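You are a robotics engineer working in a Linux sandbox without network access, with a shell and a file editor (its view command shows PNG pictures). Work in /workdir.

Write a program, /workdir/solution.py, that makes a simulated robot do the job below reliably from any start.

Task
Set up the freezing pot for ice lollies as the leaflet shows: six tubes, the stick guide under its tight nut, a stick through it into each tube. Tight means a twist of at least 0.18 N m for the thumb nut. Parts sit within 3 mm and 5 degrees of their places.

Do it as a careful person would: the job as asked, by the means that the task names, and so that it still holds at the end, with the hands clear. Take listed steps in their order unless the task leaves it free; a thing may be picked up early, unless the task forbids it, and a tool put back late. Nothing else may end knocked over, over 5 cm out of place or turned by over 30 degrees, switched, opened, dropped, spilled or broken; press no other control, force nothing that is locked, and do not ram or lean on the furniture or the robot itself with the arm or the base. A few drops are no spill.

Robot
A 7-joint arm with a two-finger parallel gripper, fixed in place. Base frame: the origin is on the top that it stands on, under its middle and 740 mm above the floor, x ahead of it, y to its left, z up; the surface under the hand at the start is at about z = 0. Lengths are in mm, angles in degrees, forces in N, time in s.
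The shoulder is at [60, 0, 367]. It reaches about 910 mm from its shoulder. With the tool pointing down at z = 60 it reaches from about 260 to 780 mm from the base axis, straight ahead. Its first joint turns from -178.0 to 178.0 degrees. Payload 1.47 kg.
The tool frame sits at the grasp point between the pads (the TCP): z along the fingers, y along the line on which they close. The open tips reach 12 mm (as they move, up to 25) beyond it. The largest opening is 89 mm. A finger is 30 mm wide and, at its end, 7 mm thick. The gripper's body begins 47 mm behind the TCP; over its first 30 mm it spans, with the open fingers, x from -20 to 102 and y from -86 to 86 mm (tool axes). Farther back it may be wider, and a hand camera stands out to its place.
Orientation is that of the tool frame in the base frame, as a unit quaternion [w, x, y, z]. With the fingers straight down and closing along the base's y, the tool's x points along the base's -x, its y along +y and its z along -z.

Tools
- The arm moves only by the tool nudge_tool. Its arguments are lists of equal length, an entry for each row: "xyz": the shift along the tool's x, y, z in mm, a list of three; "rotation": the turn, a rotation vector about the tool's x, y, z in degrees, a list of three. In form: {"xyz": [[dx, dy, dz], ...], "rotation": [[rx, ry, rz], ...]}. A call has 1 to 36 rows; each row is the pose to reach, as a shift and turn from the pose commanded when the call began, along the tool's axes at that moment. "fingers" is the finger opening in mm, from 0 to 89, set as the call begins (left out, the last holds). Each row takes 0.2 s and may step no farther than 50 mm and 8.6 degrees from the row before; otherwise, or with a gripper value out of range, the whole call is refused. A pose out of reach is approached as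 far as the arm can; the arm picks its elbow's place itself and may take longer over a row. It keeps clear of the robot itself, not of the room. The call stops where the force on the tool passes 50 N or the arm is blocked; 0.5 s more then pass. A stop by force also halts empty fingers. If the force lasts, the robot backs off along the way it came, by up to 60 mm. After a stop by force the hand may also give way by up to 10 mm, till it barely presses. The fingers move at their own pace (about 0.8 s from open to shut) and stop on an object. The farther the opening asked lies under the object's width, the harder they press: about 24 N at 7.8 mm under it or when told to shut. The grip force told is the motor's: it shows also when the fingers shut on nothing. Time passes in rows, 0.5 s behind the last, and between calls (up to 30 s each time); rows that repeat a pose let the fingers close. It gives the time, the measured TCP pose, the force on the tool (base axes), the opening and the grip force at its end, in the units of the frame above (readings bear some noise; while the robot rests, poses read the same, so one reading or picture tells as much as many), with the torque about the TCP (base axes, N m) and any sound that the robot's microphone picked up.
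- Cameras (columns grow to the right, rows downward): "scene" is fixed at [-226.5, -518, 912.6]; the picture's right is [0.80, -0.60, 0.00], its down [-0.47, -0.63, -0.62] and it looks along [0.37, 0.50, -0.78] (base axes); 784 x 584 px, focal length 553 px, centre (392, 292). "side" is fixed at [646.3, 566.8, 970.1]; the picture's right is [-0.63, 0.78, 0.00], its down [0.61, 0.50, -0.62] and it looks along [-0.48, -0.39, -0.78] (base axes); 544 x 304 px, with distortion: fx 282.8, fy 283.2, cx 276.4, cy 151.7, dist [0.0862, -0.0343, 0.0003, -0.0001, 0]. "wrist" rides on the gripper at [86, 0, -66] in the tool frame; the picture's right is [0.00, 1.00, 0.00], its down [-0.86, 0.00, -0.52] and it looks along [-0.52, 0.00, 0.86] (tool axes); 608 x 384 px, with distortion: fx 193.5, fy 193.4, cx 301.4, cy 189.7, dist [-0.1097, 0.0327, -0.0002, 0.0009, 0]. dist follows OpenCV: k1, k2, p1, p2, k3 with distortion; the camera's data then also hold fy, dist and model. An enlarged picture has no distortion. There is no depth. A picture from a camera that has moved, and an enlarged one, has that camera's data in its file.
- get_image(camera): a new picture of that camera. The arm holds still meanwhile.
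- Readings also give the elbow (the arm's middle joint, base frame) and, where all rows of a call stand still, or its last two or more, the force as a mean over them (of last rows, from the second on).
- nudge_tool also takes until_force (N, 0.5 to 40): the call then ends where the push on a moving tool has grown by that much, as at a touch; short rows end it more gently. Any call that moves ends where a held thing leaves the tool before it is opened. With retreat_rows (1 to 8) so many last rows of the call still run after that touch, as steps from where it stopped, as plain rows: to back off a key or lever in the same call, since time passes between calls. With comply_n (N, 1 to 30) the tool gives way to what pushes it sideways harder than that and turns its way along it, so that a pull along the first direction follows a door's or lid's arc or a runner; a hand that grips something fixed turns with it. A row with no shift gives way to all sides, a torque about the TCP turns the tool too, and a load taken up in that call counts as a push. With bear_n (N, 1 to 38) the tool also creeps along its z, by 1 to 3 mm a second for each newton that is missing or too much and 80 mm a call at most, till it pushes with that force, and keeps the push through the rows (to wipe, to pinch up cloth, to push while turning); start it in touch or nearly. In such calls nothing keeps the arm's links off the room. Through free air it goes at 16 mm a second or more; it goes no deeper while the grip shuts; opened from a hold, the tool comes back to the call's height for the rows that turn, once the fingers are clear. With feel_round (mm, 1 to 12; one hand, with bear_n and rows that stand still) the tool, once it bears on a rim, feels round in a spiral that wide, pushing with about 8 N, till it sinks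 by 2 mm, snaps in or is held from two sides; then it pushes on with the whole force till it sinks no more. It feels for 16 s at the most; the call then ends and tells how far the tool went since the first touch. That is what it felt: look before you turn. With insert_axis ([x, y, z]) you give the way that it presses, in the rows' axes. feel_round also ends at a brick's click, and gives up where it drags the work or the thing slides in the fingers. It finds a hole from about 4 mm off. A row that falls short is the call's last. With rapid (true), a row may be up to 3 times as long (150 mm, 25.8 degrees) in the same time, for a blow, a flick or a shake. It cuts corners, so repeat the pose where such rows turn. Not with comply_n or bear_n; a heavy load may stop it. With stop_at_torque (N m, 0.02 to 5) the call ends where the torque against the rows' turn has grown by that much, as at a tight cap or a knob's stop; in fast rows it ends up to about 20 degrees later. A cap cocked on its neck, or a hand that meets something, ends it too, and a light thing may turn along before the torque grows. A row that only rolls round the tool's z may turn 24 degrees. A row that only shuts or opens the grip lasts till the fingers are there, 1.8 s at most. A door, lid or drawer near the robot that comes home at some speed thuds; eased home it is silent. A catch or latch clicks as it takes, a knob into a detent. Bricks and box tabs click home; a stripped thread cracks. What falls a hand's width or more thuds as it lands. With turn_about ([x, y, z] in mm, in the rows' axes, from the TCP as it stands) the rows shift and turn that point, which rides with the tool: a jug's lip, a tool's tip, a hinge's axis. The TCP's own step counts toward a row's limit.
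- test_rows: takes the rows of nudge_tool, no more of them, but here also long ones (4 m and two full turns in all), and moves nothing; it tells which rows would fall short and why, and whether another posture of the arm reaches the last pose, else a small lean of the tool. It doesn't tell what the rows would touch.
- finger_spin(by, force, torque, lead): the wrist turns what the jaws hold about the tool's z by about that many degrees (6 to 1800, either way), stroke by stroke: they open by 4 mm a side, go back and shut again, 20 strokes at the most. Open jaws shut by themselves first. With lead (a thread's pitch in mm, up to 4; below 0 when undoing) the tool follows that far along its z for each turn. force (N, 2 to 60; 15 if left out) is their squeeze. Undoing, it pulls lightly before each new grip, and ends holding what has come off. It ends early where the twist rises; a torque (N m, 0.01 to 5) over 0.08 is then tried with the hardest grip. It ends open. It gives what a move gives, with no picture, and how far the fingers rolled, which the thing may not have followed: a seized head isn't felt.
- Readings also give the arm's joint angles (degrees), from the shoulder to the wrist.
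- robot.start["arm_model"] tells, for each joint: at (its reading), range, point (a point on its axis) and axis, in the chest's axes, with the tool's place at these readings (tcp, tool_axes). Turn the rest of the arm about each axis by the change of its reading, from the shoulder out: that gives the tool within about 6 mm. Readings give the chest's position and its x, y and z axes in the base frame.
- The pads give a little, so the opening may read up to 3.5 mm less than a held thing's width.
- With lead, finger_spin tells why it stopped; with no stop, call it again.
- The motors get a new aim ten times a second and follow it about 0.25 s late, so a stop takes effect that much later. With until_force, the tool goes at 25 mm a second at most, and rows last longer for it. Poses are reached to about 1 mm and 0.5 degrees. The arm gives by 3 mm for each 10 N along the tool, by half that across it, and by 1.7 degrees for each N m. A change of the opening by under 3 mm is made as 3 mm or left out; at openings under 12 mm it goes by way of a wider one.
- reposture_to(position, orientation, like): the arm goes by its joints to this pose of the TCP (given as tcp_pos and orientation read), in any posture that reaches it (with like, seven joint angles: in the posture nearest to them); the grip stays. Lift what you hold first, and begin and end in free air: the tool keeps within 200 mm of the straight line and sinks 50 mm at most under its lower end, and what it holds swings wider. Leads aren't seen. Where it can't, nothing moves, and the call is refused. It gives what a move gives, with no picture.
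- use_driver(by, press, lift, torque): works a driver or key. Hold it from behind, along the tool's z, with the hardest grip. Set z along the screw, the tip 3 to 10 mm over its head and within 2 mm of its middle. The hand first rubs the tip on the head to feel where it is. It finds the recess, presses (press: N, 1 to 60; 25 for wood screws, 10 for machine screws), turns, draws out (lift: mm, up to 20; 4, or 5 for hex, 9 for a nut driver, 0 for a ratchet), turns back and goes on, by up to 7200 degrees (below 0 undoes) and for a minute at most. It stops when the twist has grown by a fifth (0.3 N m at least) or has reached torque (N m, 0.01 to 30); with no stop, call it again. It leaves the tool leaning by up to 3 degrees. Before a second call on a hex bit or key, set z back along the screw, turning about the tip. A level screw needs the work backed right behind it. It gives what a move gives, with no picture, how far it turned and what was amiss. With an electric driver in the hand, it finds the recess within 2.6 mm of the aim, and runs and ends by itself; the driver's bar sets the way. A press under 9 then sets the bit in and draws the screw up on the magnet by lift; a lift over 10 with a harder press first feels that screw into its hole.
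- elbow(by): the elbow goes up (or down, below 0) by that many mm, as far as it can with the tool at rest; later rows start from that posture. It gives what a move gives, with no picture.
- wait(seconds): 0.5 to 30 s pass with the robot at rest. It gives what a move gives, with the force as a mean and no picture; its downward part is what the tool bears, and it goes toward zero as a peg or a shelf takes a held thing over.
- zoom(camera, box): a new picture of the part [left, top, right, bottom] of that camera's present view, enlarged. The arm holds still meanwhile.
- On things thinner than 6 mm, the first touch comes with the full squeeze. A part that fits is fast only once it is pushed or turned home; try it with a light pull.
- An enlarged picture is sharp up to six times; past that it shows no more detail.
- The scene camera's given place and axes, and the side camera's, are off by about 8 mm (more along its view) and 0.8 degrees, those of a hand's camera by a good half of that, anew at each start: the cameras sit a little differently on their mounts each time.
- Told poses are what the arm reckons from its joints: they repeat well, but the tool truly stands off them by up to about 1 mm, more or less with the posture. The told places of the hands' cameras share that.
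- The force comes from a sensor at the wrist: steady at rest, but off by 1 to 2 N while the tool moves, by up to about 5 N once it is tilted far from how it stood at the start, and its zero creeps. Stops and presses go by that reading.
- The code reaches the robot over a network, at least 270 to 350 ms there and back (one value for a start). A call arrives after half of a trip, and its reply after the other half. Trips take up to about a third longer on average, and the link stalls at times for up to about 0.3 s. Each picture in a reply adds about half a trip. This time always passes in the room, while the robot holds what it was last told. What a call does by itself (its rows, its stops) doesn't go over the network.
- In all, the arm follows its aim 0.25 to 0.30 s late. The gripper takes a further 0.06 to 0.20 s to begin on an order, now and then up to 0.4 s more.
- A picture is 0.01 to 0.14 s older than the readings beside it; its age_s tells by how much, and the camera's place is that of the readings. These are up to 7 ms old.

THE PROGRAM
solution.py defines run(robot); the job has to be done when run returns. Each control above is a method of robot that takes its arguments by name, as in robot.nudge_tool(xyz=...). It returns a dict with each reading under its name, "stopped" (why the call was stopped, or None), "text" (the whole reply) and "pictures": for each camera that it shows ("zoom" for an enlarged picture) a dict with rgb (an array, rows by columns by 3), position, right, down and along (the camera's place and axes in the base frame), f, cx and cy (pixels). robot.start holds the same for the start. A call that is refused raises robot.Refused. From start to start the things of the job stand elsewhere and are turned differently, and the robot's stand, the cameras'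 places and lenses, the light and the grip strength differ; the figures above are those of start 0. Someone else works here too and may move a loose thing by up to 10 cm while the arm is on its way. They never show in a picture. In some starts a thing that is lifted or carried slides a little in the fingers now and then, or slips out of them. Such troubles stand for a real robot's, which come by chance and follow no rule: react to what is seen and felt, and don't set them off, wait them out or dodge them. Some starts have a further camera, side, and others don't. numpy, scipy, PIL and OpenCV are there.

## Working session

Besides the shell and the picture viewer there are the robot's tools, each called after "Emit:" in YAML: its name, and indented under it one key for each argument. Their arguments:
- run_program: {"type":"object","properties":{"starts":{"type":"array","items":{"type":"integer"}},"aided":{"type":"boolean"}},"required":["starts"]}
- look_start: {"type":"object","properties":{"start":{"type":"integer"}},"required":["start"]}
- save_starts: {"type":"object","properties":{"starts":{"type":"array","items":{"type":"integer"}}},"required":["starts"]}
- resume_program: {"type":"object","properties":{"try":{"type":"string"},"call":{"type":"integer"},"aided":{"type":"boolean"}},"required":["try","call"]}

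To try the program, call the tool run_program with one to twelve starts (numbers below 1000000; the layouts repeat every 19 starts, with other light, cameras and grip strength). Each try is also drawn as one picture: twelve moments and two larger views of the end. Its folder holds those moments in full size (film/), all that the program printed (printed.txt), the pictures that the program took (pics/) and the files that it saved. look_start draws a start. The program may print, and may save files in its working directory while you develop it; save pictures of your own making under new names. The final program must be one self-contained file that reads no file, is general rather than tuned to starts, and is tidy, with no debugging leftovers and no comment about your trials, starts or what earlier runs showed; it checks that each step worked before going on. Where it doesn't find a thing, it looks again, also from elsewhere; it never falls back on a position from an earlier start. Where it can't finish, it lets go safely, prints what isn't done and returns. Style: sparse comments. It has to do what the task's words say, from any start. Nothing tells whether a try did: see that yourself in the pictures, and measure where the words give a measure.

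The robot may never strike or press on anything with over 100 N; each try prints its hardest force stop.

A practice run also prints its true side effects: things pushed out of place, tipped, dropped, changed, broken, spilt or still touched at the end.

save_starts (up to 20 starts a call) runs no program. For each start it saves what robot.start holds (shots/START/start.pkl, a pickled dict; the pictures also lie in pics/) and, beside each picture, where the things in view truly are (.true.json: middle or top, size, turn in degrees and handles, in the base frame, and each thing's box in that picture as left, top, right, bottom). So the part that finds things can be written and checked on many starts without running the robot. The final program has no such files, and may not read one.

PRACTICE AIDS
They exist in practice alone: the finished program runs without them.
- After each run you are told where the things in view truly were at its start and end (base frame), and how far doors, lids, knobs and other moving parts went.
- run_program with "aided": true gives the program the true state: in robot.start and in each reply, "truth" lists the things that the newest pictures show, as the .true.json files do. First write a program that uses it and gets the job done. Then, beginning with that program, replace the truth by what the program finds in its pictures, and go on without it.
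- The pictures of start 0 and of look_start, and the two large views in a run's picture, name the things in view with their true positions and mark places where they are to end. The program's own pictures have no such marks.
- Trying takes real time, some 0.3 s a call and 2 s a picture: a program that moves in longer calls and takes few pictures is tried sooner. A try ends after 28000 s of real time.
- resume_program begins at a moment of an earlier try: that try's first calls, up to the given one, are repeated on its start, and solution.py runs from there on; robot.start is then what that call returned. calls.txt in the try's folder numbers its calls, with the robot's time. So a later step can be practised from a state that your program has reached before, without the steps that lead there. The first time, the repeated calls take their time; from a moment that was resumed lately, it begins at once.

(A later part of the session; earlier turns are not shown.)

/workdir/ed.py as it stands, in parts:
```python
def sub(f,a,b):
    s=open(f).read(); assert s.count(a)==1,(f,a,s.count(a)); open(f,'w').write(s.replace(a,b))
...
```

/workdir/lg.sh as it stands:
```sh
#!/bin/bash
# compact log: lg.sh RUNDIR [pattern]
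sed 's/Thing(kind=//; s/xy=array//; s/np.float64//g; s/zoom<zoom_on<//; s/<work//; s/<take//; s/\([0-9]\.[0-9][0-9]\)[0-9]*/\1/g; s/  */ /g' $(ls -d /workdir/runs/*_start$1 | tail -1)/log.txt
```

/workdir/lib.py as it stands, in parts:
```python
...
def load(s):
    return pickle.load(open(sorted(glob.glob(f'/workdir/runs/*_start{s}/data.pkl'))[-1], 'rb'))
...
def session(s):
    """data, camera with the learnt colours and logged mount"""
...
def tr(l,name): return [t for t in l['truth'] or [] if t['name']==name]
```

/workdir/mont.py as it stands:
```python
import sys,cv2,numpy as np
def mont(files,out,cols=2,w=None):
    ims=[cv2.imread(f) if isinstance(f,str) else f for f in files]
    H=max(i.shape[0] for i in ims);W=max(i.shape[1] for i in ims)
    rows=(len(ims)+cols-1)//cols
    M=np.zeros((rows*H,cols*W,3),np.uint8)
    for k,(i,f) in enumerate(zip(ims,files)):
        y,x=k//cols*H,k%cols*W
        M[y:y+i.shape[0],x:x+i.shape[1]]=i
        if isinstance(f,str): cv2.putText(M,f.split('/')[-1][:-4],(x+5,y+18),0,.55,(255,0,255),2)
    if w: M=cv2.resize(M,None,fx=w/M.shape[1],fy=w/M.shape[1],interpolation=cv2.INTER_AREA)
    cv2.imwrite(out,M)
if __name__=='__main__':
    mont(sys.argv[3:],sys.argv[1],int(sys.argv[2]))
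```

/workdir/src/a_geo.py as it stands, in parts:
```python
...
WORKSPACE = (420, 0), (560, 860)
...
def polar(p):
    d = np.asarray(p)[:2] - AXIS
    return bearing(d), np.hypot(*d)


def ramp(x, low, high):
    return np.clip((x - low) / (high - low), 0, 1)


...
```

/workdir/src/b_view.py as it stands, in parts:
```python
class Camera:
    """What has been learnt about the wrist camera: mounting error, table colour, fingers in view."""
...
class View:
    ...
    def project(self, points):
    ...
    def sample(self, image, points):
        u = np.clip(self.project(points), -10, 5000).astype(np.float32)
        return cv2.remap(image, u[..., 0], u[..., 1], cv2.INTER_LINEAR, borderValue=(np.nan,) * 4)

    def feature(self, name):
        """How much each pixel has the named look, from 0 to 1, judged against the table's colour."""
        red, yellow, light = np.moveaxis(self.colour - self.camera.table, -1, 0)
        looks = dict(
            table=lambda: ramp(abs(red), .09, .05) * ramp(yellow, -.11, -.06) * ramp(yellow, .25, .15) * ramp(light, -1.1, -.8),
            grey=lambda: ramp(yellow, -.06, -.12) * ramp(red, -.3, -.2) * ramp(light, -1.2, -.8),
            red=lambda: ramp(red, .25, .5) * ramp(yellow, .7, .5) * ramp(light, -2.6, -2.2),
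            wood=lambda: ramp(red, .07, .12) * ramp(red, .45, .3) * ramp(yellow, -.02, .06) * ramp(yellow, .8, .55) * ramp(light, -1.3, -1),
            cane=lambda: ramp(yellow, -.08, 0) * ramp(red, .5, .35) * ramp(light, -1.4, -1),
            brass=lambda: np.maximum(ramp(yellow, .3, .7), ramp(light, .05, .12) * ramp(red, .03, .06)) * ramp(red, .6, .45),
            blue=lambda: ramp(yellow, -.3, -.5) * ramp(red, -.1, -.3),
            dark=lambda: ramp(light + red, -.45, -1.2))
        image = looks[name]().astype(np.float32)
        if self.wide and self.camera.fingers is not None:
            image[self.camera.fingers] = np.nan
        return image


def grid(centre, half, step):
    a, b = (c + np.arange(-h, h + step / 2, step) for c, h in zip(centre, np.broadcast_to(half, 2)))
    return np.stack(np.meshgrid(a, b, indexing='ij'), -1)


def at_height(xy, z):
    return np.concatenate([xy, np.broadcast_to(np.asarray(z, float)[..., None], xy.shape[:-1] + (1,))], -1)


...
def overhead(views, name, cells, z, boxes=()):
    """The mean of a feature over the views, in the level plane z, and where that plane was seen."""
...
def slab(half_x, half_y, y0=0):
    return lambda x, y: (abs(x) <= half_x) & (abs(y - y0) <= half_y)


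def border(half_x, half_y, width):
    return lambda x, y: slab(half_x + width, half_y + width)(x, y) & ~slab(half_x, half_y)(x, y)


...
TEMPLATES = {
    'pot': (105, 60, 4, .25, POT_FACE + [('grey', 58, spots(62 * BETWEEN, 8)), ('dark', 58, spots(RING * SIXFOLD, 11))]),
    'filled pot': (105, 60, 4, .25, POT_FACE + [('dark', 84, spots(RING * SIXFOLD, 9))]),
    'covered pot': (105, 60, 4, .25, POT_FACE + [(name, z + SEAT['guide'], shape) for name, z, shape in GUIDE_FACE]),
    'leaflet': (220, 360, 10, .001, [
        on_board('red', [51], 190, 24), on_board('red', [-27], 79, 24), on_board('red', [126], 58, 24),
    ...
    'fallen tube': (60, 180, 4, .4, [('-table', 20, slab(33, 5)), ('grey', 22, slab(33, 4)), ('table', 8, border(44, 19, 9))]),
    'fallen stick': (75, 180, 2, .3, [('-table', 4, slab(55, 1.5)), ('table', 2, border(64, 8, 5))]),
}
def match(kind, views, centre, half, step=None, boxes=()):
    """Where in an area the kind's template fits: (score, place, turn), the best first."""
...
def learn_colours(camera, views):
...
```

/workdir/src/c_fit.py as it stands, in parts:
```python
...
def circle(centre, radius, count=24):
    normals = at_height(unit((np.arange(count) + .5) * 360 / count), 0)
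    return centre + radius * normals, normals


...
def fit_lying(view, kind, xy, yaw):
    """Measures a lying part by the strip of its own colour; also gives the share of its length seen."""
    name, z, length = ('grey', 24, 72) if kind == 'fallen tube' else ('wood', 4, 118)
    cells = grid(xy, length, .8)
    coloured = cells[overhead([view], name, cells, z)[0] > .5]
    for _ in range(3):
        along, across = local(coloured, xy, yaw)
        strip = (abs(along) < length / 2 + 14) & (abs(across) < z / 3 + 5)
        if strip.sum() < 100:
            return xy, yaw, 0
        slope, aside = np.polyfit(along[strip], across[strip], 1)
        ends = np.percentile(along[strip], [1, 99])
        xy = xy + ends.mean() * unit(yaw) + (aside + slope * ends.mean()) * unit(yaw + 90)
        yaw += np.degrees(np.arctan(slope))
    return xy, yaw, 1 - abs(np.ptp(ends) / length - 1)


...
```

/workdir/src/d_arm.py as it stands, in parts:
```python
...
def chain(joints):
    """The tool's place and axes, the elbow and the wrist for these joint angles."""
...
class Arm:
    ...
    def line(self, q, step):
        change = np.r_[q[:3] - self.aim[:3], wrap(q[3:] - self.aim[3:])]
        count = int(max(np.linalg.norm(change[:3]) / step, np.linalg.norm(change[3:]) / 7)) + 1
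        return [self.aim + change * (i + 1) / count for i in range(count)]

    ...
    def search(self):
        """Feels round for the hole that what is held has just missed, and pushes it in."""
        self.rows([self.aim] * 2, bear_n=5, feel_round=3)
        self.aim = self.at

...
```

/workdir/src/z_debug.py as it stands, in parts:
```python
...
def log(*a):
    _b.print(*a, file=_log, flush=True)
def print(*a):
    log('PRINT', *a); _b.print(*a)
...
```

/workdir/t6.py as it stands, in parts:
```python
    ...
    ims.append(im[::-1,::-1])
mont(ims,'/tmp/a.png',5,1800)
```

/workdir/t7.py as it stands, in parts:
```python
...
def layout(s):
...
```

```bash
cd /workdir && grep -h "^REFUSED" runs/*/log.txt | sed 's/REFUSED//' | sort -u | head -60; grep -h "meet the robot" runs/*/log.txt | cut -c1-260 | sed -E 's/^#[0-9]+ [0-9]+s [^ ]+ //; s/F\[[^]]*\] T[^ ]* //; s/out of reach,approached as far as the arm can//' | sort -u | head -30
```

```text
 [ -4.49 -40.71   2.2  161.09   1.8   59.57  -2.82]
 [ -9.24 -54.51   0.   167.65  -0.    66.86  24.83]
 [ -9.25 -54.6    0.   167.68  -0.    66.92  24.84]
 [-13.19 -53.71  -0.73 163.93  -0.27  69.72   2.03]
 [-13.71 -55.87   0.   168.18   0.    67.69   0.35]
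 [-13.72 -55.85   0.   168.17   0.    67.68   0.35]
 [-13.73 -55.9    0.   168.19  -0.    67.71   0.35]
 [-15.12 -55.35  -1.07 165.22  -0.5   70.23  -0.14]
 [-16.23 -52.62  -1.   162.97  -0.33  69.65  -1.24]
 [-23.98 -33.11   0.   156.63   0.    56.47  10.08]
 [-25.1  -45.19  -0.67 169.64  -0.73  55.42 -49.57]
 [-25.3  -49.79  -0.6  175.42  -0.01  47.64 -50.22]
 [-25.36 -44.83  -0.87 169.28  -0.6   55.35 -49.89]
 [-25.5  -44.27   0.   169.57  -0.    54.69 -31.76]
 [-25.58 -44.37   0.   169.63  -0.    54.75 -31.72]
 [-25.8  -48.26   0.   164.96   0.    63.29   8.28]
 [-31.32 -45.99  -1.   162.26  -0.45  57.83 -36.92]
 [-31.37 -46.09  -0.85 162.36  -0.65  57.68 -36.72]
 [-31.42 -46.09  -0.85 162.31  -0.6   57.73 -36.77]
 [-31.52 -45.94  -0.8  162.16  -0.45  57.83 -36.77]
 [-41.28 -44.98   0.   150.05  -0.    75.08  -1.04]
 [-41.44 -44.95   0.   150.03  -0.    75.07  -1.2 ]
 [-41.57 -43.9   -0.85 161.51  -0.6   56.39   0.68]
 [-41.71 -45.43   0.   150.28  -0.    75.3   -1.47]
 [-41.78 -45.92   0.   150.53  -0.    75.54  -1.54]
 [-42.   -43.51  -0.9  161.24  -0.55  56.37   0.68]
 [-42.1  -43.66  -0.85 161.44  -0.5   56.22   0.48]
 [-42.7  -42.77   0.   162.26  -0.    60.55  -2.71]
 [-44.21 -43.58   0.   150.86   3.76  67.   -32.35]
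 [-44.27 -43.61   0.   150.88   3.78  66.96 -32.32]
 [-44.43 -43.39   0.   150.73   3.75  67.01 -32.58]
 [-47.87 -44.1   -1.   162.32  -0.65  61.73  13.62]
 [-48.52 -53.1   33.6  166.67  28.    60.88  -3.55]
[241.7,-176.9,288.8,-42.8,-0.1,0.3] w6.0 [-53,-44,8,159,7,65,-8]  [('',"row 1 (row 1: the arm would meet the robot's body; short by 20.0 mm and 4.0 degre
[249.8,-169.3,285.6,-40.2,-0.1,0.1] w88.7 [-49,-43,6,160,5,64,-6]  [('',"row 1 (row 1: the arm would meet the robot's body; short by 18.0 mm and 0.0 degree
[252.2,-169.8,307.0,-40.2,-0.1,0.1] w88.7 [-55,-45,12,156,9,68,-10]  [('',"row 1 (row 1: the arm would meet the robot's body; short by 11.0 mm and 0.0 degr
[252.6,-168.9,311.5,-40.2,-0.1,0.1] w88.7 [-55,-45,12,156,9,69,-10]  [('',"row 1 (row 1: the arm would meet the robot's body; short by 7.0 mm and 0.0 degre
[252.8,-169.1,315.8,-40.2,-0.1,0.1] w88.7 [-55,-45,12,155,9,70,-10]  [('',"row 1 (row 1: the arm would meet the robot's body; short by 6.0 mm and 0.0 degre
[255.7,-165.2,280.5,-38.4,0.0,0.3] w6.0 [-43,-42,3,160,2,62,-4]  [('',"row 1 (row 1: the arm would meet the robot's body; short by 20.0 mm and 4.0 degree
[274.0,-191.6,303.9,-13.1,6.7,-3.6] w88.8 [-50,-44,8,159,7,57,-34]  [('',"row 1 (row 1: the arm would meet the robot's body; short by 16.0 mm and 6.0 de
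[274.3,-190.7,304.0,-13.3,6.8,-3.6] w88.8 [-50,-44,8,159,7,57,-34]  [('',"row 1 (row 1: the arm would meet the robot's body; short by 16.0 mm and 6.0 de
[274.4,-190.4,303.5,-13.2,6.7,-3.3] w88.8 [-50,-44,8,159,7,57,-34]  [('',"row 1 (row 1: the arm would meet the robot's body; short by 16.0 mm and 6.0 
[275.0,-191.3,304.0,-13.5,6.6,-3.4] w88.8 [-50,-44,8,159,7,57,-34]  [('',"row 1 (row 1: the arm would meet the robot's body; short by 16.0 mm and 6.0 
[275.2,-133.6,269.8,-29.4,0.0,-0.1] w6.1 [-50,-44,17,162,14,62,-14]  [('',"row 1 (row 1: the arm would meet the robot's body; short by 18.0 mm and 4.0 d
go [279.5, 150.7, 200.0, 34.5, 0.0, 0.0] err [15.7, -42.3, 109.5, -9.8, -0.1, 0.0] F [-0.1, 0.0, -0.1] T [0.0, -0.02, 0.0] w 88.9 0.1 None [-61, -93, 50, 149, 55, 112, -61] [('out of reach, approached as far as the arm can', "row 10 (row 10: the arm would meet
```

View /workdir/runs/021_start90/film.png

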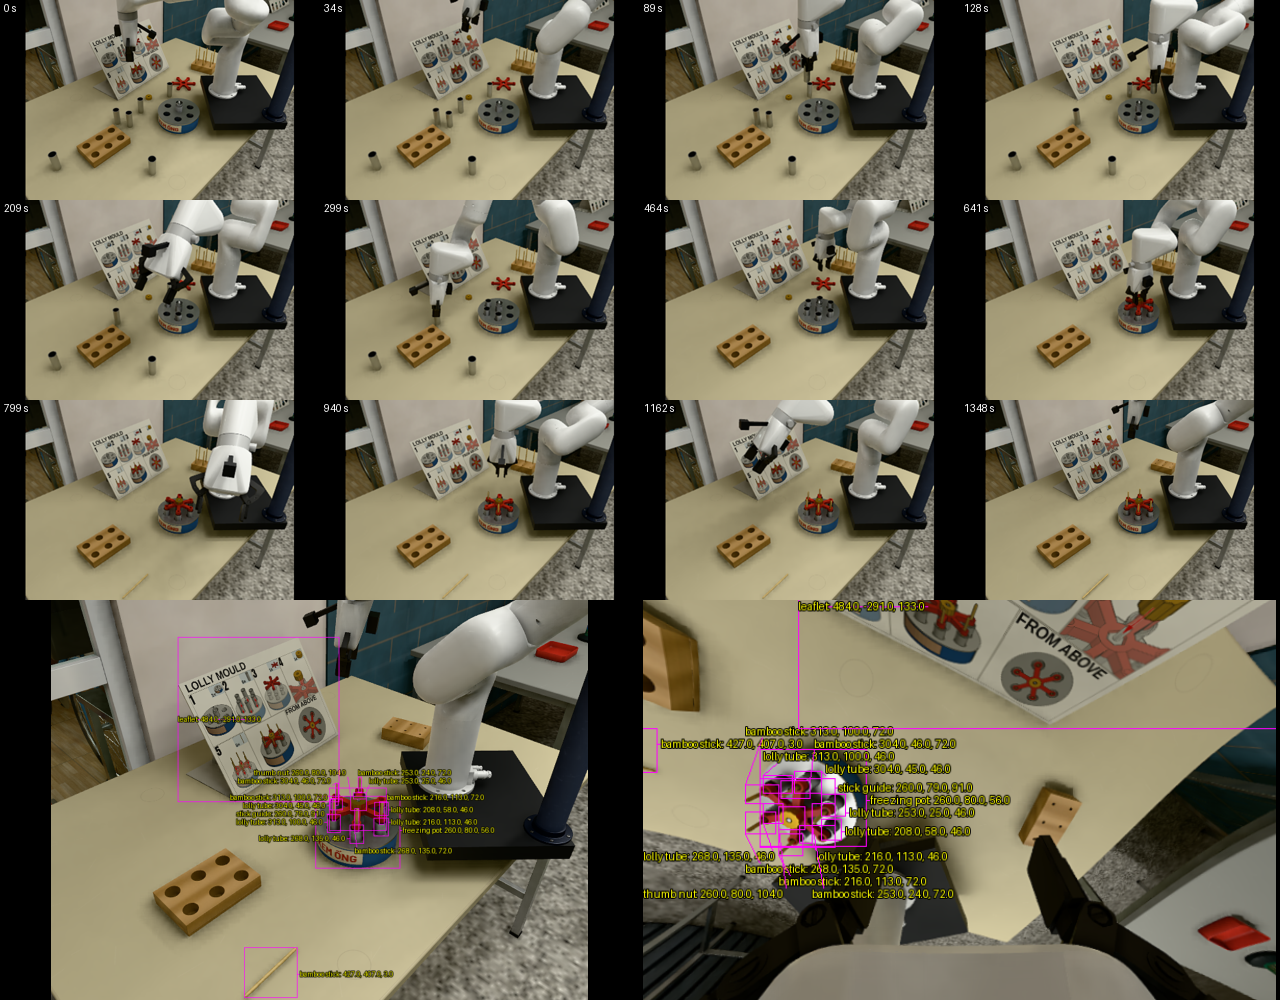

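```bash
cd /workdir && cat lib.py | head -40; cat > t19.py <<'E'
from lib import *
import re,glob
import matplotlib
E
python -c "import matplotlib" ; cat > t19.py <<'E'
from lib import *
import re,glob
ok,blk,ref=[],[],[]
for f in glob.glob('runs/*/log.txt'):
    for l in open(f):
        if l.startswith('REFUSED'): ref.append(np.array(l[9:-2].split(),float)); continue
        m=re.search(r' w[0-9.]+ \[([-0-9,]+)\]',l)
        if m:
            j=np.array(m.group(1).split(','),float)
            (blk if 'meet the robot' in l else ok).append(j)
img=np.full((800,800,3),255,np.uint8)
def P(p): return (int(400-(p[1])*1.3),int(400-(p[0]-0)*1.3))
for L,c,r in (ok,(0,160,0),1),(ref,(0,0,255),3),(blk,(255,0,0),3):
    for j in L:
        e=chain(j)[2]
        cv2.circle(img,P(e),r,c,-1)
for x in range(-300,301,100):
    cv2.line(img,P((x,-300)),P((x,300)),(200,200,200)); cv2.line(img,P((-300,x)),P((300,x)),(200,200,200))
    cv2.putText(img,f'x{x}',P((x,290)),0,.4,(0,0,0)); cv2.putText(img,f'y{x}',P((290,x)),0,.4,(0,0,0))
Image.fromarray(img).save('/tmp/a.png')
for j in blk[:40:3]: print(j,chain(j)[2].round())
E
python t19.py
```

```text
import glob,pickle,json,time,sys
exec(''.join(open(f).read() for f in sorted(glob.glob('/workdir/src/[a-y]_*.py'))))
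from mont import mont
np.set_printoptions(suppress=True,precision=2,linewidth=200)
def load(s):
    return pickle.load(open(sorted(glob.glob(f'/workdir/runs/*_start{s}/data.pkl'))[-1], 'rb'))
NAMES={'pot':'freezing pot','leaflet':'leaflet','tube':'lolly tube','fallen tube':'lolly tube','guide':'stick guide','nut':'thumb nut','tube block':'tube block','stick block':'stick block'}
def truth(D,kind):
    return [t for t in D['truth'] if t['name']==NAMES[kind] and (t['tilt']>45)==kind.startswith('fallen')]
def session(s):
    """data, camera with the learnt colours and logged mount"""
    import re
    f=sorted(glob.glob(f'/workdir/runs/*_start{s}/data.pkl'))[-1]
    D=pickle.load(open(f,'rb')); cam=Camera()
    learn_colours(cam,[View(l['pic'],cam,True) for l in D['log'] if l['tag'].startswith('picture<overview')][:8])
    try: cam.mount=np.array(re.findall(r'^mount \[(.*?)\]',open(f.replace('data.pkl','log.txt')).read(),re.M)[0].split(),float)
    except Exception: cam.mount=pickle.load(open('/workdir/cal2.pkl','rb'))[s]
    return D,cam
def tr(l,name): return [t for t in l['truth'] or [] if t['name']==name]Traceback (most recent call last):
  File "<string>", line 1, in <module>
    import matplotlib
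ModuleNotFoundError: No module named 'matplotlib'
Traceback (most recent call last):
  File "/workdir/t19.py", line 20, in <module>
    Image.fromarray(img).save('/tmp/a.png')
    ^^^^^
NameError: name 'Image' is not defined. Did you mean: 'ndimage'?
```

```bash
cd /workdir && sed -i "s#Image.fromarray(img).save('/tmp/a.png')#cv2.imwrite('/tmp/a.png',img)#" t19.py && python t19.py
```

```text
[-53. -44.   8. 159.   7.  65.  -8.] [-34. 137. 614.]
[-50. -44.   8. 159.   7.  57. -34.] [-41. 132. 614.]
[-49. -43.   6. 160.   5.  64.  -6.] [-42. 126. 617.]
[-55. -45.  12. 155.   9.  70. -10.] [-29. 146. 610.]
```

View /tmp/a.png

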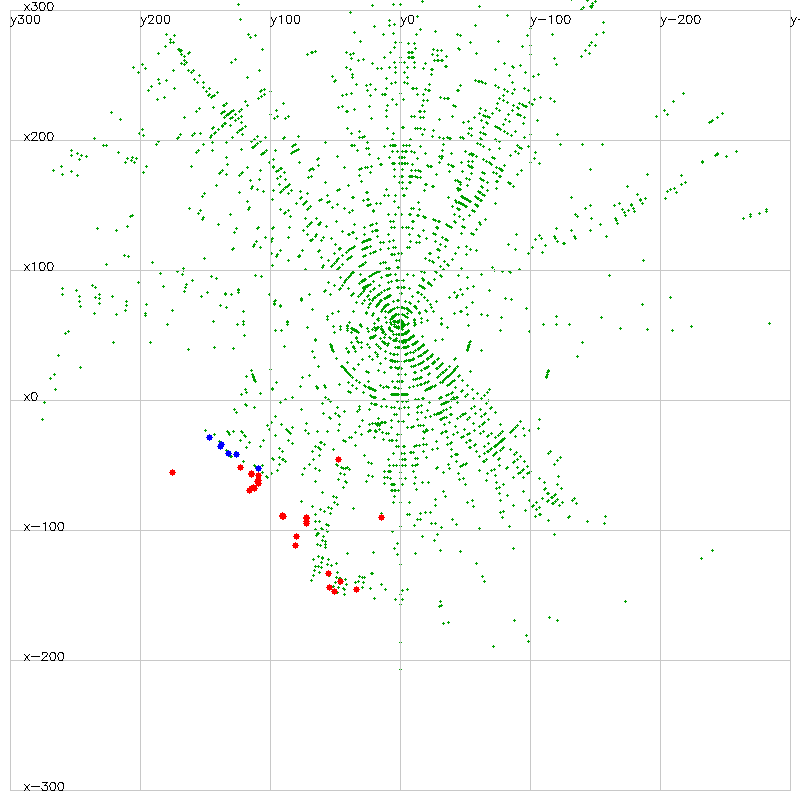

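```bash
cd /workdir && cat > t20.py <<'E'
from lib import *
out=[]
for s in range(0,39):
    try: st=pickle.load(open(f'shots/{s}/start.pkl','rb'))
    except: continue
    for cam in 'side','scene':
        if cam not in st['pictures']: continue
        v=View(st['pictures'][cam],Camera())
        pts=np.array([[-130,175,z] for z in range(100,900,50)],float)
        u=v.project(pts); im=np.ascontiguousarray(v.rgb.astype(np.uint8))
        ins=(u[:,0]>0)&(u[:,0]<im.shape[1])&(u[:,1]>0)&(u[:,1]<im.shape[0])
        if ins[0]:
            for p in u: cv2.circle(im,tuple(p.astype(int)),2,(255,255,0),-1)
            x,y=u[0].astype(int)
            pad=cv2.copyMakeBorder(im,200,200,200,200,cv2.BORDER_CONSTANT)
            out.append(pad[y+200-170:y+200+50,x+200-110:x+200+110])
print(len(out))
out=out[:24]
while len(out)%6: out.append(out[0]*0)
cv2.imwrite('/tmp/a.png',np.vstack([np.hstack(out[i:i+6]) for i in range(0,len(out),6)])[...,::-1])
E
python t20.py
```

```text
76
```

View /tmp/a.png

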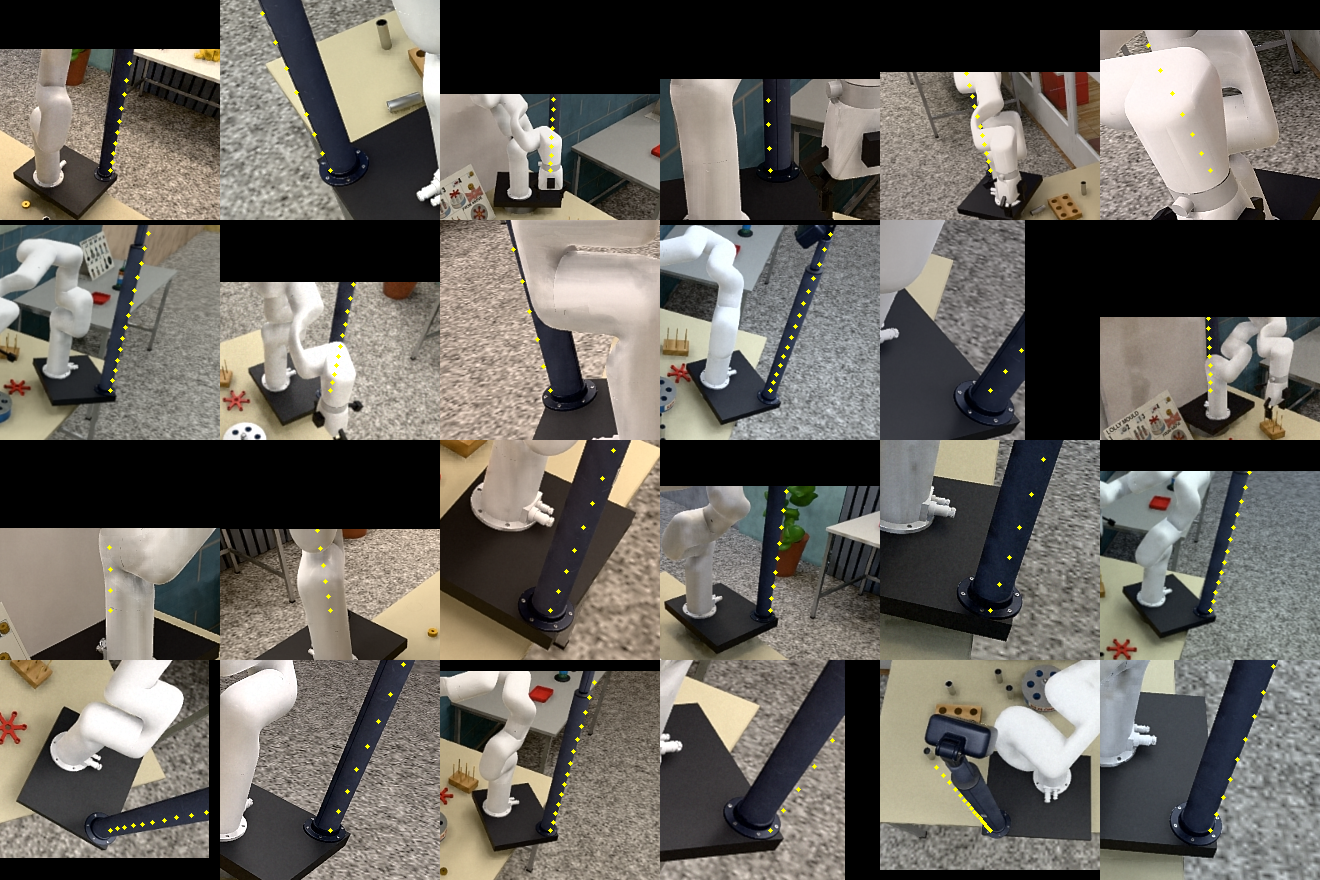

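```bash
cd /workdir && cat t7.py | head -30; cat > t21.py <<'E'
from mock import *
for s in range(19):
    print(s,' '.join(f"{t.kind[:1]+t.kind.split()[-1][:2]}({polar(t.xy)[0]:.0f},{polar(t.xy)[1]:.0f})" for t in layout(s) if t.kind=='pot' or (polar(t.xy)[1]<330 and -80<polar(t.xy)[0]<0 and t.kind!='stick')))
E
python t21.py; cat t17.py
```

```text
from lib import *
def layout(s):
    T={}
    for c in ['scene','wrist','side']:
        for k in (s,s+19):
            try: t=json.load(open(f'shots/{k}/pics/000_{c}.true.json'))
            except: continue
            for th in t['things']:
                if not any(n==th['name'] and np.hypot(*(np.array(p[:2])-th['centre'][:2]))<8 for n,p in T): T[(th['name'],tuple(th['centre']))]=th
    K={v:k for k,v in NAMES.items()}; K['lolly tube']='tube'; K['bamboo stick']='stick'
    out=[]
    for th in T.values():
        k=K[th['name']]; yaw=th['yaw']
        if th['tilt']>45: k='fallen tube'; yaw+=90
        out.append(Thing(k,np.array(th['centre'][:2]),yaw))
    return out
if __name__=='__main__':
  for s in range(19):
    things=layout(s); o=[]
    for t in things:
        if t.kind in('pot','leaflet','tube block','stick block'): continue
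        boxes=np.array(solids(Thing('stand',np.zeros(2)))+[b for u in things if u is not t for b in solids(u)],float)
        for group in grasps(t):
            r=ranked(group,lambda g: merit(g.pose,GRIPS[g.grip][0],boxes))
            if r: break
        if not r: o.append(f'{t.kind} NONE {t.xy}'); continue
        g=r[0]; f,b=room(posture(g.pose),GRIPS[g.grip][0],boxes)
        if g.pose[4] or f<8 or b<15 or g.grip=='eye': o.append(f'{g.grip} r{polar(t.xy)[1]:.0f} t{g.pose[4]:.0f} y{wrap(g.pose[3]-polar(t.xy)[0]):.0f} f{f:.0f} b{b:.0f} {posture(g.pose).round().astype(int).tolist()}'.replace(', ',','))
    print(s,len(things),' | '.join(o))
0 ppo(5,334) nnu(-13,123)
1 ppo(-7,513)
2 ppo(-29,542) ttu(-13,266) nnu(-22,131)
3 ppo(23,353) ggu(-9,175)
4 ppo(38,316) ggu(-16,189)
5 ppo(-14,260) ggu(-63,186)
6 ppo(-33,454) ttu(-63,298) ggu(-24,170) nnu(-64,238)
7 ppo(32,334) ggu(-13,236)
8 ppo(19,342) ggu(-34,223)
9 ppo(-10,386) sbl(-55,317)
10 ppo(6,462) ggu(-3,205)
11 ppo(-3,314) ggu(-48,314)
12 ppo(6,364)
13 ppo(36,321)
14 ppo(22,215) ttu(-24,251) ggu(-54,256)
15 ppo(42,279) ggu(-14,133)
16 ppo(-10,428)
17 ppo(27,290) ggu(-19,305) nnu(-20,119)
18 ppo(6,344)
# dry runs with one thing displaced by up to 10 cm
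from mock import *
from multiprocessing import Pool
def f(n):
    rng=np.random.default_rng(n); s=n%19; T=layout(s); kind=['pot','nut','guide','tube','stick block'][n//19%5]
    c=[t for t in T if t.kind==kind]
    if not c: return None
    t=c[rng.integers(len(c))]; rad={'pot':90,'nut':17,'guide':66,'tube':14,'stick block':70}[kind]
    others=[u for u in T if u is not t and not(kind=='stick block' and u.kind=='stick')]
    bx=np.array([b for u in others for b in solids(u)]+[(0,0,0,0,0,95,100)],float)
    for _ in range(50):
        d=rng.uniform(50,100)*unit(rng.uniform(0,360))
        if clearance(np.array([[*(t.xy+d),0,rad]]),bx)>10 and (t.xy+d)[0]>rad-40: break
    else: return None
    for u in T:
        if u not in others: u.xy=u.xy+d
    j=make(s,T); r=dry(j)
    if '!!' in r: return f'{s} {kind} -> {t.xy.round()} r{polar(t.xy)[1]:.0f} {r[r.index("!!"):]}'
    return ''
if __name__=='__main__':
    R=[r for r in Pool(2).map(f,range(95*2)) if r is not None]; print(len(R)); print('\n'.join(r for r in R if r))
```

```bash
cd /workdir && cat > t19.py <<'E'
from lib import *
import re,glob
ok,ref=[],[]
for f in glob.glob('runs/*/log.txt'):
    prev=None
    for l in open(f):
        if l.startswith('REFUSED'): ref.append((prev,np.array(l[9:-2].split(),float))); continue
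        m=re.search(r' w[0-9.]+ \[([-0-9,]+)\]',l)
        if m:
            j=np.array(m.group(1).split(','),float)
            if re.match(r'#\d+ \d+s swing<',l) and prev is not None and min(j[1],prev[1])<-28: ok.append((prev,j))
            prev=j
def path(a,b): return np.array([chain(a+(b-a)*f)[2][:2] for f in np.linspace(0,1,12)])
OK=np.array([path(*p) for p in ok]); RF=np.array([path(*p) for p in ref])
for c in [(-122,170),(-115,170),(-130,175),(-110,160),(-120,160),(-125,185)]:
    do=np.linalg.norm(OK-c,axis=-1).min(1); dr=np.linalg.norm(RF-c,axis=-1).min(1)
    print(c,np.sort(do)[:8].round(),np.sort(dr)[-10:].round())
c=(-122,170); dr=np.linalg.norm(RF-c,axis=-1).min(1)
for i in np.argsort(dr)[-8:]: print(dr[i].round(),ref[i][0],ref[i][1].round())
E
python t19.py
```

```text
(-122, 170) [15. 67. 77. 78. 88. 91. 91. 92.] [ 90.  90.  92.  92.  93.  98.  99. 100. 102. 102.]
(-115, 170) [11. 63. 73. 75. 82. 85. 86. 86.] [ 87.  89.  89.  91.  91.  96.  98.  99. 100. 101.]
(-130, 175) [ 24.  76.  86.  86.  98.  98. 100. 100.] [ 98.  98.  98. 100. 100. 104. 106. 106. 109. 110.]
(-110, 160) [ 2. 52. 62. 64. 73. 76. 76. 76.] [76. 78. 79. 80. 80. 85. 88. 89. 89. 90.]
(-120, 160) [ 8. 58. 68. 68. 81. 82. 82. 82.] [80. 81. 81. 82. 83. 88. 88. 90. 92. 92.]
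(-125, 185) [ 28.  81.  91.  93.  98. 101. 103. 103.] [105. 105. 107. 107. 108. 113. 114. 115. 117. 118.]
92.0 [-13. -55.   4. 168.   3.  67.  22.] [-26. -48.   0. 165.   0.  63.   8.]
92.0 [-48. -36.  -1. 155.   0.  61.   4.] [-13. -54.  -1. 164.  -0.  70.   2.]
93.0 [-44. -35.  -2. 155.  -1.  60.   1.] [-14. -56.   0. 168.   0.  68.   0.]
98.0 [-40. -38.  -2. 158.  -1.  60.  11.] [ -9. -55.   0. 168.  -0.  67.  25.]
99.0 [-19. -55.   0. 174.   0.  61. -26.] [-26. -44.   0. 170.  -0.  55. -32.]
100.0 [-19. -53.   0. 174.   1.  60. -26.] [-26. -44.   0. 170.  -0.  55. -32.]
102.0 [  8. -58.  -1. 177.  -1.  60. -74.] [-25. -45.  -1. 170.  -1.  55. -50.]
102.0 [  8. -58.  -1. 177.  -1.  60. -74.] [-25. -45.  -1. 169.  -1.  55. -50.]
```

```bash
cd /workdir && ./lg.sh 90 | grep -n -E "pic[0-9]+ picture|PRINT|close" | cut -c1-90 | awk 'NR>40' | sed -n '1,80p' | tr '\n' ';' | sed 's/picture<overview<survey//g'; echo; ./lg.sh 80 | grep -E "PRINT|close 'fallen|REFUSED" | cut -c1-120; cat > t22.py <<'E'
from lib import *
for s in 90,80,100,77,79:
    D,cam=session(s)
    L=D['log']; idx=[i for i,l in enumerate(L) if l['tag'].startswith('picture<overview')]
    for k in range(0,len(idx)-7,8):
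        ii=idx[k:k+8]; views=[View(L[i]['pic'],cam,True) for i in ii]
        T={tuple(t['centre']) for i in ii for t in tr(L[i],'bamboo stick') if t['tilt']>45}
        if not T: continue
        learn_colours(cam,views)
        TEMPLATES['fallen stick']=TEMPLATES['fallen stick'][:3]+(.1,)+TEMPLATES['fallen stick'][4:]
        print(s,ii[0],T,[(round(a,2),b,round(c)) for a,b,c in match('fallen stick',views,*WORKSPACE)[:4]])
E
python t22.py
```

```text
291:close 'guide', ([ 212., -208.]), yaw=(0.0)) -> [ 209.36 -206.97] 56.6 1.0 1.0;321:close 'nut', ([394., -86.]), yaw=(0.0)) -> [397.15 -83.98] -8.2 0.95 0.42;439:close 'stick block', ([ 76., -374.]), yaw=(56.84)) -> [ 74.18 -370. ] 58.7 0.92 0.83;450:PRINT Trouble: a move did not arrive (out of reach);463:#408 pic77  ;466:#411 pic78  ;469:#414 pic79  ;472:#417 pic80  ;474:#419 pic81  ;477:#422 pic82  ;480:#425 pic83  ;483:#428 pic84  ;497:close 'stick block', ([ 76., -368.]), yaw=(56.84)) -> [ 74.74 -370.4 ] 58.8 0.93 0.81;500:close 'stick block', ([ 74.74, -370.4 ]), yaw=(58.80)) -> [ 75.25 -370.6 ] 58.7 0.93 0;530:close 'stick block', ([ 75.25, -370.6 ]), yaw=(58.68)) -> [ 75.4 -370.98] 58.5 0.91 0.;557:close 'stick block', ([ 75.4 , -370.98]), yaw=(58.49)) -> [ 75.02 -369.96] 58.5 0.94 0;588:close 'stick block', ([ 75.02, -369.96]), yaw=(58.47)) -> [ 75.97 -369.97] 58.5 0.96 0;615:close 'stick block', ([ 75.97, -369.97]), yaw=(58.51)) -> [ 74.61 -369.51] 58.6 0.94 0;638:PRINT Trouble: no stick was found that the hand can get at;645:#562 pic107  ;648:#565 pic108  ;651:#568 pic109  ;654:#571 pic110  ;656:#573 pic111  ;659:#576 pic112  ;662:#579 pic113  ;665:#582 pic114  ;679:close 'stick block', ([ 76., -368.]), yaw=(56.84)) -> [ 75.4 -370.24] 58.5 0.98 0.84;680:PRINT Trouble: no stick was found that the hand can get at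;686:#600 pic117  ;689:#603 pic118  ;692:#606 pic119  ;695:#609 pic120  ;697:#611 pic121  ;700:#614 pic122  ;703:#617 pic123  ;706:#620 pic124  ;712:PRINT Trouble: a move did not arrive (out of reach);722:#635 pic125  ;725:#638 pic126  ;728:#641 pic127  ;731:#644 pic128  ;733:#646 pic129  ;736:#649 pic130  ;739:#652 pic131  ;742:#655 pic132  ;748:PRINT Trouble: a move did not arrive (out of reach);758:#670 pic133  ;761:#673 pic134  ;764:#676 pic135  ;767:#679 pic136  ;769:#681 pic137  ;772:#684 pic138  ;775:#687 pic139  ;778:#690 pic140  ;784:PRINT Trouble: a move did not arrive (out of reach);794:#705 pic141  ;797:#708 pic142  ;800:#711 pic143  ;803:#714 pic144  ;805:#716 pic145  ;808:#719 pic146  ;811:#722 pic147  ;814:#725 pic148  ;820:PRINT Trouble: a move did not arrive (out of reach);823:PRINT Not done: put a stick in (1x);
REFUSED [-42.7 -42.77 0. 162.26 -0. 60.55 -2.71]
REFUSED [ -4.49 -40.71 2.2 161.09 1.8 59.57 -2.82]
PRINT Trouble: a move did not arrive (out of reach)
PRINT Trouble: no stick was found that the hand can get at
PRINT Trouble: no stick was found that the hand can get at
REFUSED [-41.78 -45.92 0. 150.53 -0. 75.54 -1.54]
PRINT Trouble: a move did not arrive (out of reach)
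REFUSED [-41.71 -45.43 0. 150.28 -0. 75.3 -1.47]
PRINT Trouble: a move did not arrive (out of reach)
REFUSED [-41.44 -44.95 0. 150.03 -0. 75.07 -1.2 ]
PRINT Trouble: a move did not arrive (out of reach)
REFUSED [-41.28 -44.98 0. 150.05 -0. 75.08 -1.04]
PRINT Trouble: a move did not arrive (out of reach)
PRINT Not done: put a stick in (1x)
90 77 {(427.0, 407.0, 3.0)} [(np.float64(0.57), array([502., 174.]), 134), (np.float64(0.55), array([ 316., -356.]), 54), (np.float64(0.53), array([  72., -324.]), 149), (np.float64(0.52), array([968., 252.]), 134)]
90 107 {(427.0, 407.0, 3.0)} [(np.float64(0.57), array([500., 176.]), 134), (np.float64(0.54), array([ 318., -354.]), 54), (np.float64(0.54), array([  72., -324.]), 149), (np.float64(0.52), array([968., 254.]), 134)]
90 117 {(427.0, 407.0, 3.0)} [(np.float64(0.57), array([500., 176.]), 134), (np.float64(0.54), array([ 314., -360.]), 54), (np.float64(0.53), array([  72., -324.]), 149), (np.float64(0.51), array([966., 254.]), 134)]
90 125 {(427.0, 407.0, 3.0)} [(np.float64(0.57), array([500., 176.]), 134), (np.float64(0.54), array([  72., -324.]), 149), (np.float64(0.53), array([ 314., -360.]), 54), (np.float64(0.51), array([968., 254.]), 134)]
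90 133 {(427.0, 407.0, 3.0)} [(np.float64(0.57), array([502., 174.]), 134), (np.float64(0.54), array([ 318., -354.]), 54), (np.float64(0.54), array([  72., -324.]), 149), (np.float64(0.53), array([968., 252.]), 134)]
90 141 {(427.0, 407.0, 3.0)} [(np.float64(0.57), array([502., 174.]), 134), (np.float64(0.55), array([ 314., -360.]), 54), (np.float64(0.53), array([  72., -324.]), 149), (np.float64(0.53), array([966., 254.]), 134)]
80 49 {(540.0, -211.0, 3.0)} [(np.float64(0.58), array([284., 478.]), 0), (np.float64(0.51), array([682., 860.]), 0), (np.float64(0.51), array([500., 358.]), 100), (np.float64(0.5), array([530., 860.]), 0)]
80 79 {(540.0, -211.0, 3.0)} [(np.float64(0.57), array([284., 480.]), 0), (np.float64(0.54), array([686., 860.]), 0), (np.float64(0.51), array([500., 358.]), 100), (np.float64(0.51), array([530., 860.]), 0)]
100 99 {(298.0, -489.0, 3.0)} [(np.float64(0.76), array([ 298., -492.]), 115), (np.float64(0.58), array([534., 138.]), 134), (np.float64(0.51), array([ 442., -186.]), 27), (np.float64(0.5), array([ 152., -356.]), 61)]
100 111 {(286.0, -480.0, 3.0)} [(np.float64(0.88), array([ 284., -480.]), 115), (np.float64(0.58), array([534., 138.]), 134), (np.float64(0.52), array([ 446., -184.]), 27), (np.float64(0.5), array([ 154., -352.]), 61)]
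```

```bash
cd /workdir && cat > t23.py <<'E'
from lib import *
rows=[]
for s,i0 in (90,77),(80,49),(100,99):
    D,cam=session(s)
    L=D['log']; idx=[i for i,l in enumerate(L) if l['tag'].startswith('picture<overview') and i>=i0][:8]
    views=[View(L[i]['pic'],cam,True) for i in idx]; learn_colours(cam,views)
    t=[t for i in idx for t in tr(L[i],'bamboo stick') if t['tilt']>45][0]
    cells=grid(t['centre'][:2],80,1); row=[];row2=[]
    for v in views:
        im=v.sample(v.rgb,at_height(cells,4))
        if np.isfinite(im[80,80,0]):
            row.append(np.nan_to_num(im)); c=v.sample(v.colour,at_height(cells,4))-cam.table
            row2.append(np.nan_to_num(128+c*[600,400,200]).clip(0,255))
            print(s,c[78:83,78:83].reshape(-1,3)[c[78:83,78:83,1].argmax()],c[80,60])
    for r in row,row2:
        r=r[:6]+[np.zeros((161,161,3))]*(6-len(r[:6]))
        r.append(np.repeat(overhead(views,'table',cells,4)[0][...,None]*255,3,-1)); rows.append(np.hstack(r))
cv2.imwrite('/tmp/a.png',np.vstack(rows)[...,::-1].astype(np.uint8))
E
python t23.py
```

```text
90 [ 0.05  0.15 -0.05] [0.   0.   0.06]
90 [ 0.06  0.15 -0.13] [-0.   -0.03  0.13]
90 [ 0.13  0.52 -0.58] [-0.   -0.    0.09]
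90 [ 0.08  0.2  -2.36] [ 0.07  0.3  -2.18]
90 [ 0.07  0.19 -0.3 ] [0.   0.   0.04]
90 [ 0.07  0.19 -0.24] [-0.   -0.01  0.05]
90 [ 0.06  0.15 -0.02] [0.01 0.01 0.06]
80 [ 0.07  0.2  -0.21] [0.01 0.01 0.04]
80 [ 0.06  0.13 -0.17] [ 0.    0.   -0.01]
80 [ 0.1   0.24 -0.44] [0.   0.   0.01]
80 [ 0.05  0.12 -0.22] [0.01 0.01 0.03]
80 [ 0.07  0.2  -0.39] [0.   0.01 0.  ]
80 [ 0.06  0.17 -0.32] [-0.    0.01 -0.09]
80 [ 0.07  0.16 -0.23] [ 0.01  0.01 -0.02]
100 [ 0.08  0.17 -0.27] [ 0.    0.03 -0.21]
100 [ 0.1   0.34 -0.55] [ 0.02  0.05 -0.13]
100 [-0.06 -0.18  0.04] [-0.05 -0.19  0.02]
100 [ 0.07  0.18 -0.58] [ 0.04  0.1  -0.29]
100 [ 0.09  0.26 -0.43] [ 0.03  0.06 -0.11]
100 [ 0.09  0.26 -0.44] [ 0.01  0.05 -0.25]
```

View /tmp/a.png

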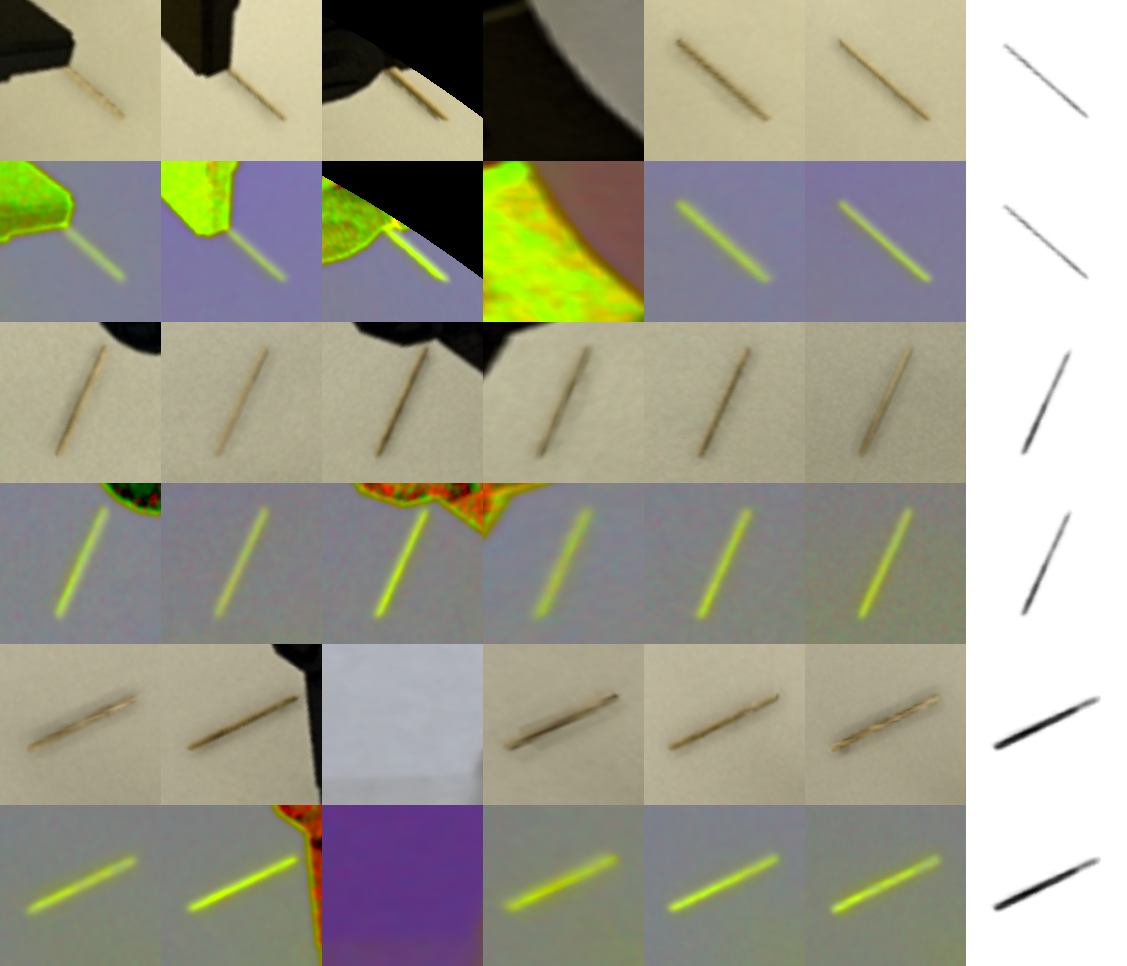

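```bash
cd /workdir && cat ed.py && python - <<'E'
from ed import *
sub(V,"""            brass=lambda:""","""            bamboo=lambda: ramp(ridges(yellow + 2 * red, int(self.focal[0] / 16)), .08, .2) * ramp(light, -1.4, -1.1),
            brass=lambda:""")
sub(V,"""def grid(centre""","""def ridges(image, width):
    return cv2.morphologyEx(image, cv2.MORPH_TOPHAT, np.ones((width, width), np.uint8))


def grid(centre""")
sub(V,"""[('-table', 4, slab(55, 1.5)), ('table', 2, border(64, 8, 5))]""","""[('bamboo', 4, slab(55, 1.5)), ('-bamboo', 4, border(64, 8, 5)), ('table', 2, border(64, 8, 5))]""")
sub(F,"else ('wood', 4, 118)","else ('bamboo', 4, 118)")
E
cat > t22.py <<'E'
from lib import *
for s in 90,80,100,77,79,82:
    D,cam=session(s)
    L=D['log']; idx=[i for i,l in enumerate(L) if l['tag'].startswith('picture<overview')]
    for k in list(range(0,len(idx)-7,8))[-2:]:
        ii=idx[k:k+8]; views=[View(L[i]['pic'],cam,True) for i in ii]
        T={tuple(t['centre']) for i in ii for t in tr(L[i],'bamboo stick') if t['tilt']>45}
        learn_colours(cam,views)
        TEMPLATES['fallen stick']=TEMPLATES['fallen stick'][:3]+(.1,)+TEMPLATES['fallen stick'][4:]
        print(s,ii[0],T,[(round(float(a),2),b.tolist(),round(c)) for a,b,c in match('fallen stick',views,*WORKSPACE)[:3]])
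D,cam=session(100)
for i,l in enumerate(D['log']):
    T=[t for t in tr(l,'bamboo stick') if t['tilt']>45]
    if T and l['tag'].startswith('zoom<zoom_on<look_at<') and np.hypot(*(np.array(T[0]['centre'][:2])-l['tcp'][:2]))<120:
        v=View(l['pic'],cam); t=T[0]; m=match('fallen stick',[v],np.array(t['centre'][:2])+5,16,1)
        print(i,t['centre'],t['yaw'],round(v.focal[0]),m[:1] and (m[0],fit_lying(v,'fallen stick',*m[0][1:])))
E
python t22.py
```

```text
def sub(f,a,b):
    s=open(f).read(); assert s.count(a)==1,(f,a,s.count(a)); open(f,'w').write(s.replace(a,b))
def between(f,a,z,b):
    s=open(f).read(); assert s.count(a)==1,(f,a,s.count(a)); i=s.index(a); j=s.index(z,i) if z else len(s); open(f,'w').write(s[:i]+b+s[j:])
G,V,F,A,P,J,S=('/workdir/src/'+n+'.py' for n in('a_geo','b_view','c_fit','d_arm','d_plan','e_job','f_steps'))
90 133 {(427.0, 407.0, 3.0)} [(0.99, [428.0, 408.0], 50), (0.41, [348.0, 40.0], 61), (0.35, [378.0, 352.0], 50)]
90 141 {(427.0, 407.0, 3.0)} [(0.99, [428.0, 408.0], 50), (0.41, [346.0, 36.0], 61), (0.36, [380.0, 350.0], 54)]
80 49 {(540.0, -211.0, 3.0)} [(0.97, [542.0, -212.0], 157), (0.36, [474.0, -180.0], 153), (0.32, [326.0, -242.0], 54)]
80 79 {(540.0, -211.0, 3.0)} [(0.98, [538.0, -210.0], 157), (0.35, [606.0, -242.0], 153), (0.32, [468.0, -180.0], 157)]
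100 99 {(298.0, -489.0, 3.0)} [(0.97, [296.0, -488.0], 115), (0.42, [-70.0, -374.0], 23), (0.41, [160.0, -344.0], 65)]
100 111 {(286.0, -480.0, 3.0)} [(0.96, [284.0, -480.0], 115), (0.41, [-72.0, -374.0], 23), (0.41, [152.0, -360.0], 65)]
77 13 set() [(0.37, [506.0, -802.0], 134), (0.32, [710.0, -252.0], 42), (0.3, [48.0, -306.0], 142)]
77 43 set() [(0.38, [506.0, -800.0], 134), (0.35, [706.0, -254.0], 46), (0.3, [28.0, -288.0], 142)]
79 64 set() [(0.4, [608.0, 210.0], 134), (0.38, [436.0, 498.0], 27), (0.28, [278.0, 0.0], 107)]
79 74 set() [(0.41, [608.0, 210.0], 134), (0.38, [456.0, 508.0], 23), (0.28, [504.0, 320.0], 92)]
82 0 set() [(0.45, [-106.0, 410.0], 0), (0.38, [-30.0, 410.0], 0), (0.34, [270.0, -528.0], 0)]
108 [298.0, -489.0, 3.0] -154.0 440 ((np.float64(1.0), array([ 297., -487.]), np.float64(114.8936170212766)), (array([ 298.01, -487.69]), np.float64(115.81862312731303), np.float64(0.9964127398417082)))
109 [292.0, -477.0, 3.0] -154.0 437 ((np.float64(1.0), array([ 290., -475.]), np.float64(116.80851063829788)), (array([ 291.54, -475.6 ]), np.float64(115.88283633037797), np.float64(0.9986907275885171)))
110 [292.0, -477.0, 3.0] -154.0 489 ((np.float64(1.0), array([ 290., -473.]), np.float64(116.80851063829788)), (array([ 291.5 , -474.66]), np.float64(116.32674460969535), np.float64(0.9914021363261393)))
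120 [286.0, -480.0, 3.0] 25.0 437 ((np.float64(1.0), array([ 284., -478.]), np.float64(114.8936170212766)), (array([ 285.73, -478.5 ]), np.float64(114.93047883037578), np.float64(0.9990917406638362)))
121 [298.0, -487.0, 3.0] 26.0 441 ((np.float64(1.0), array([ 295., -484.]), np.float64(114.8936170212766)), (array([ 297.01, -486.01]), np.float64(115.74602418759811), np.float64(0.9996779073170563)))
122 [298.0, -487.0, 3.0] 26.0 489 ((np.float64(1.0), array([ 296., -484.]), np.float64(114.8936170212766)), (array([ 297.  , -484.92]), np.float64(115.94964259437084), np.float64(0.98859530608633)))
```

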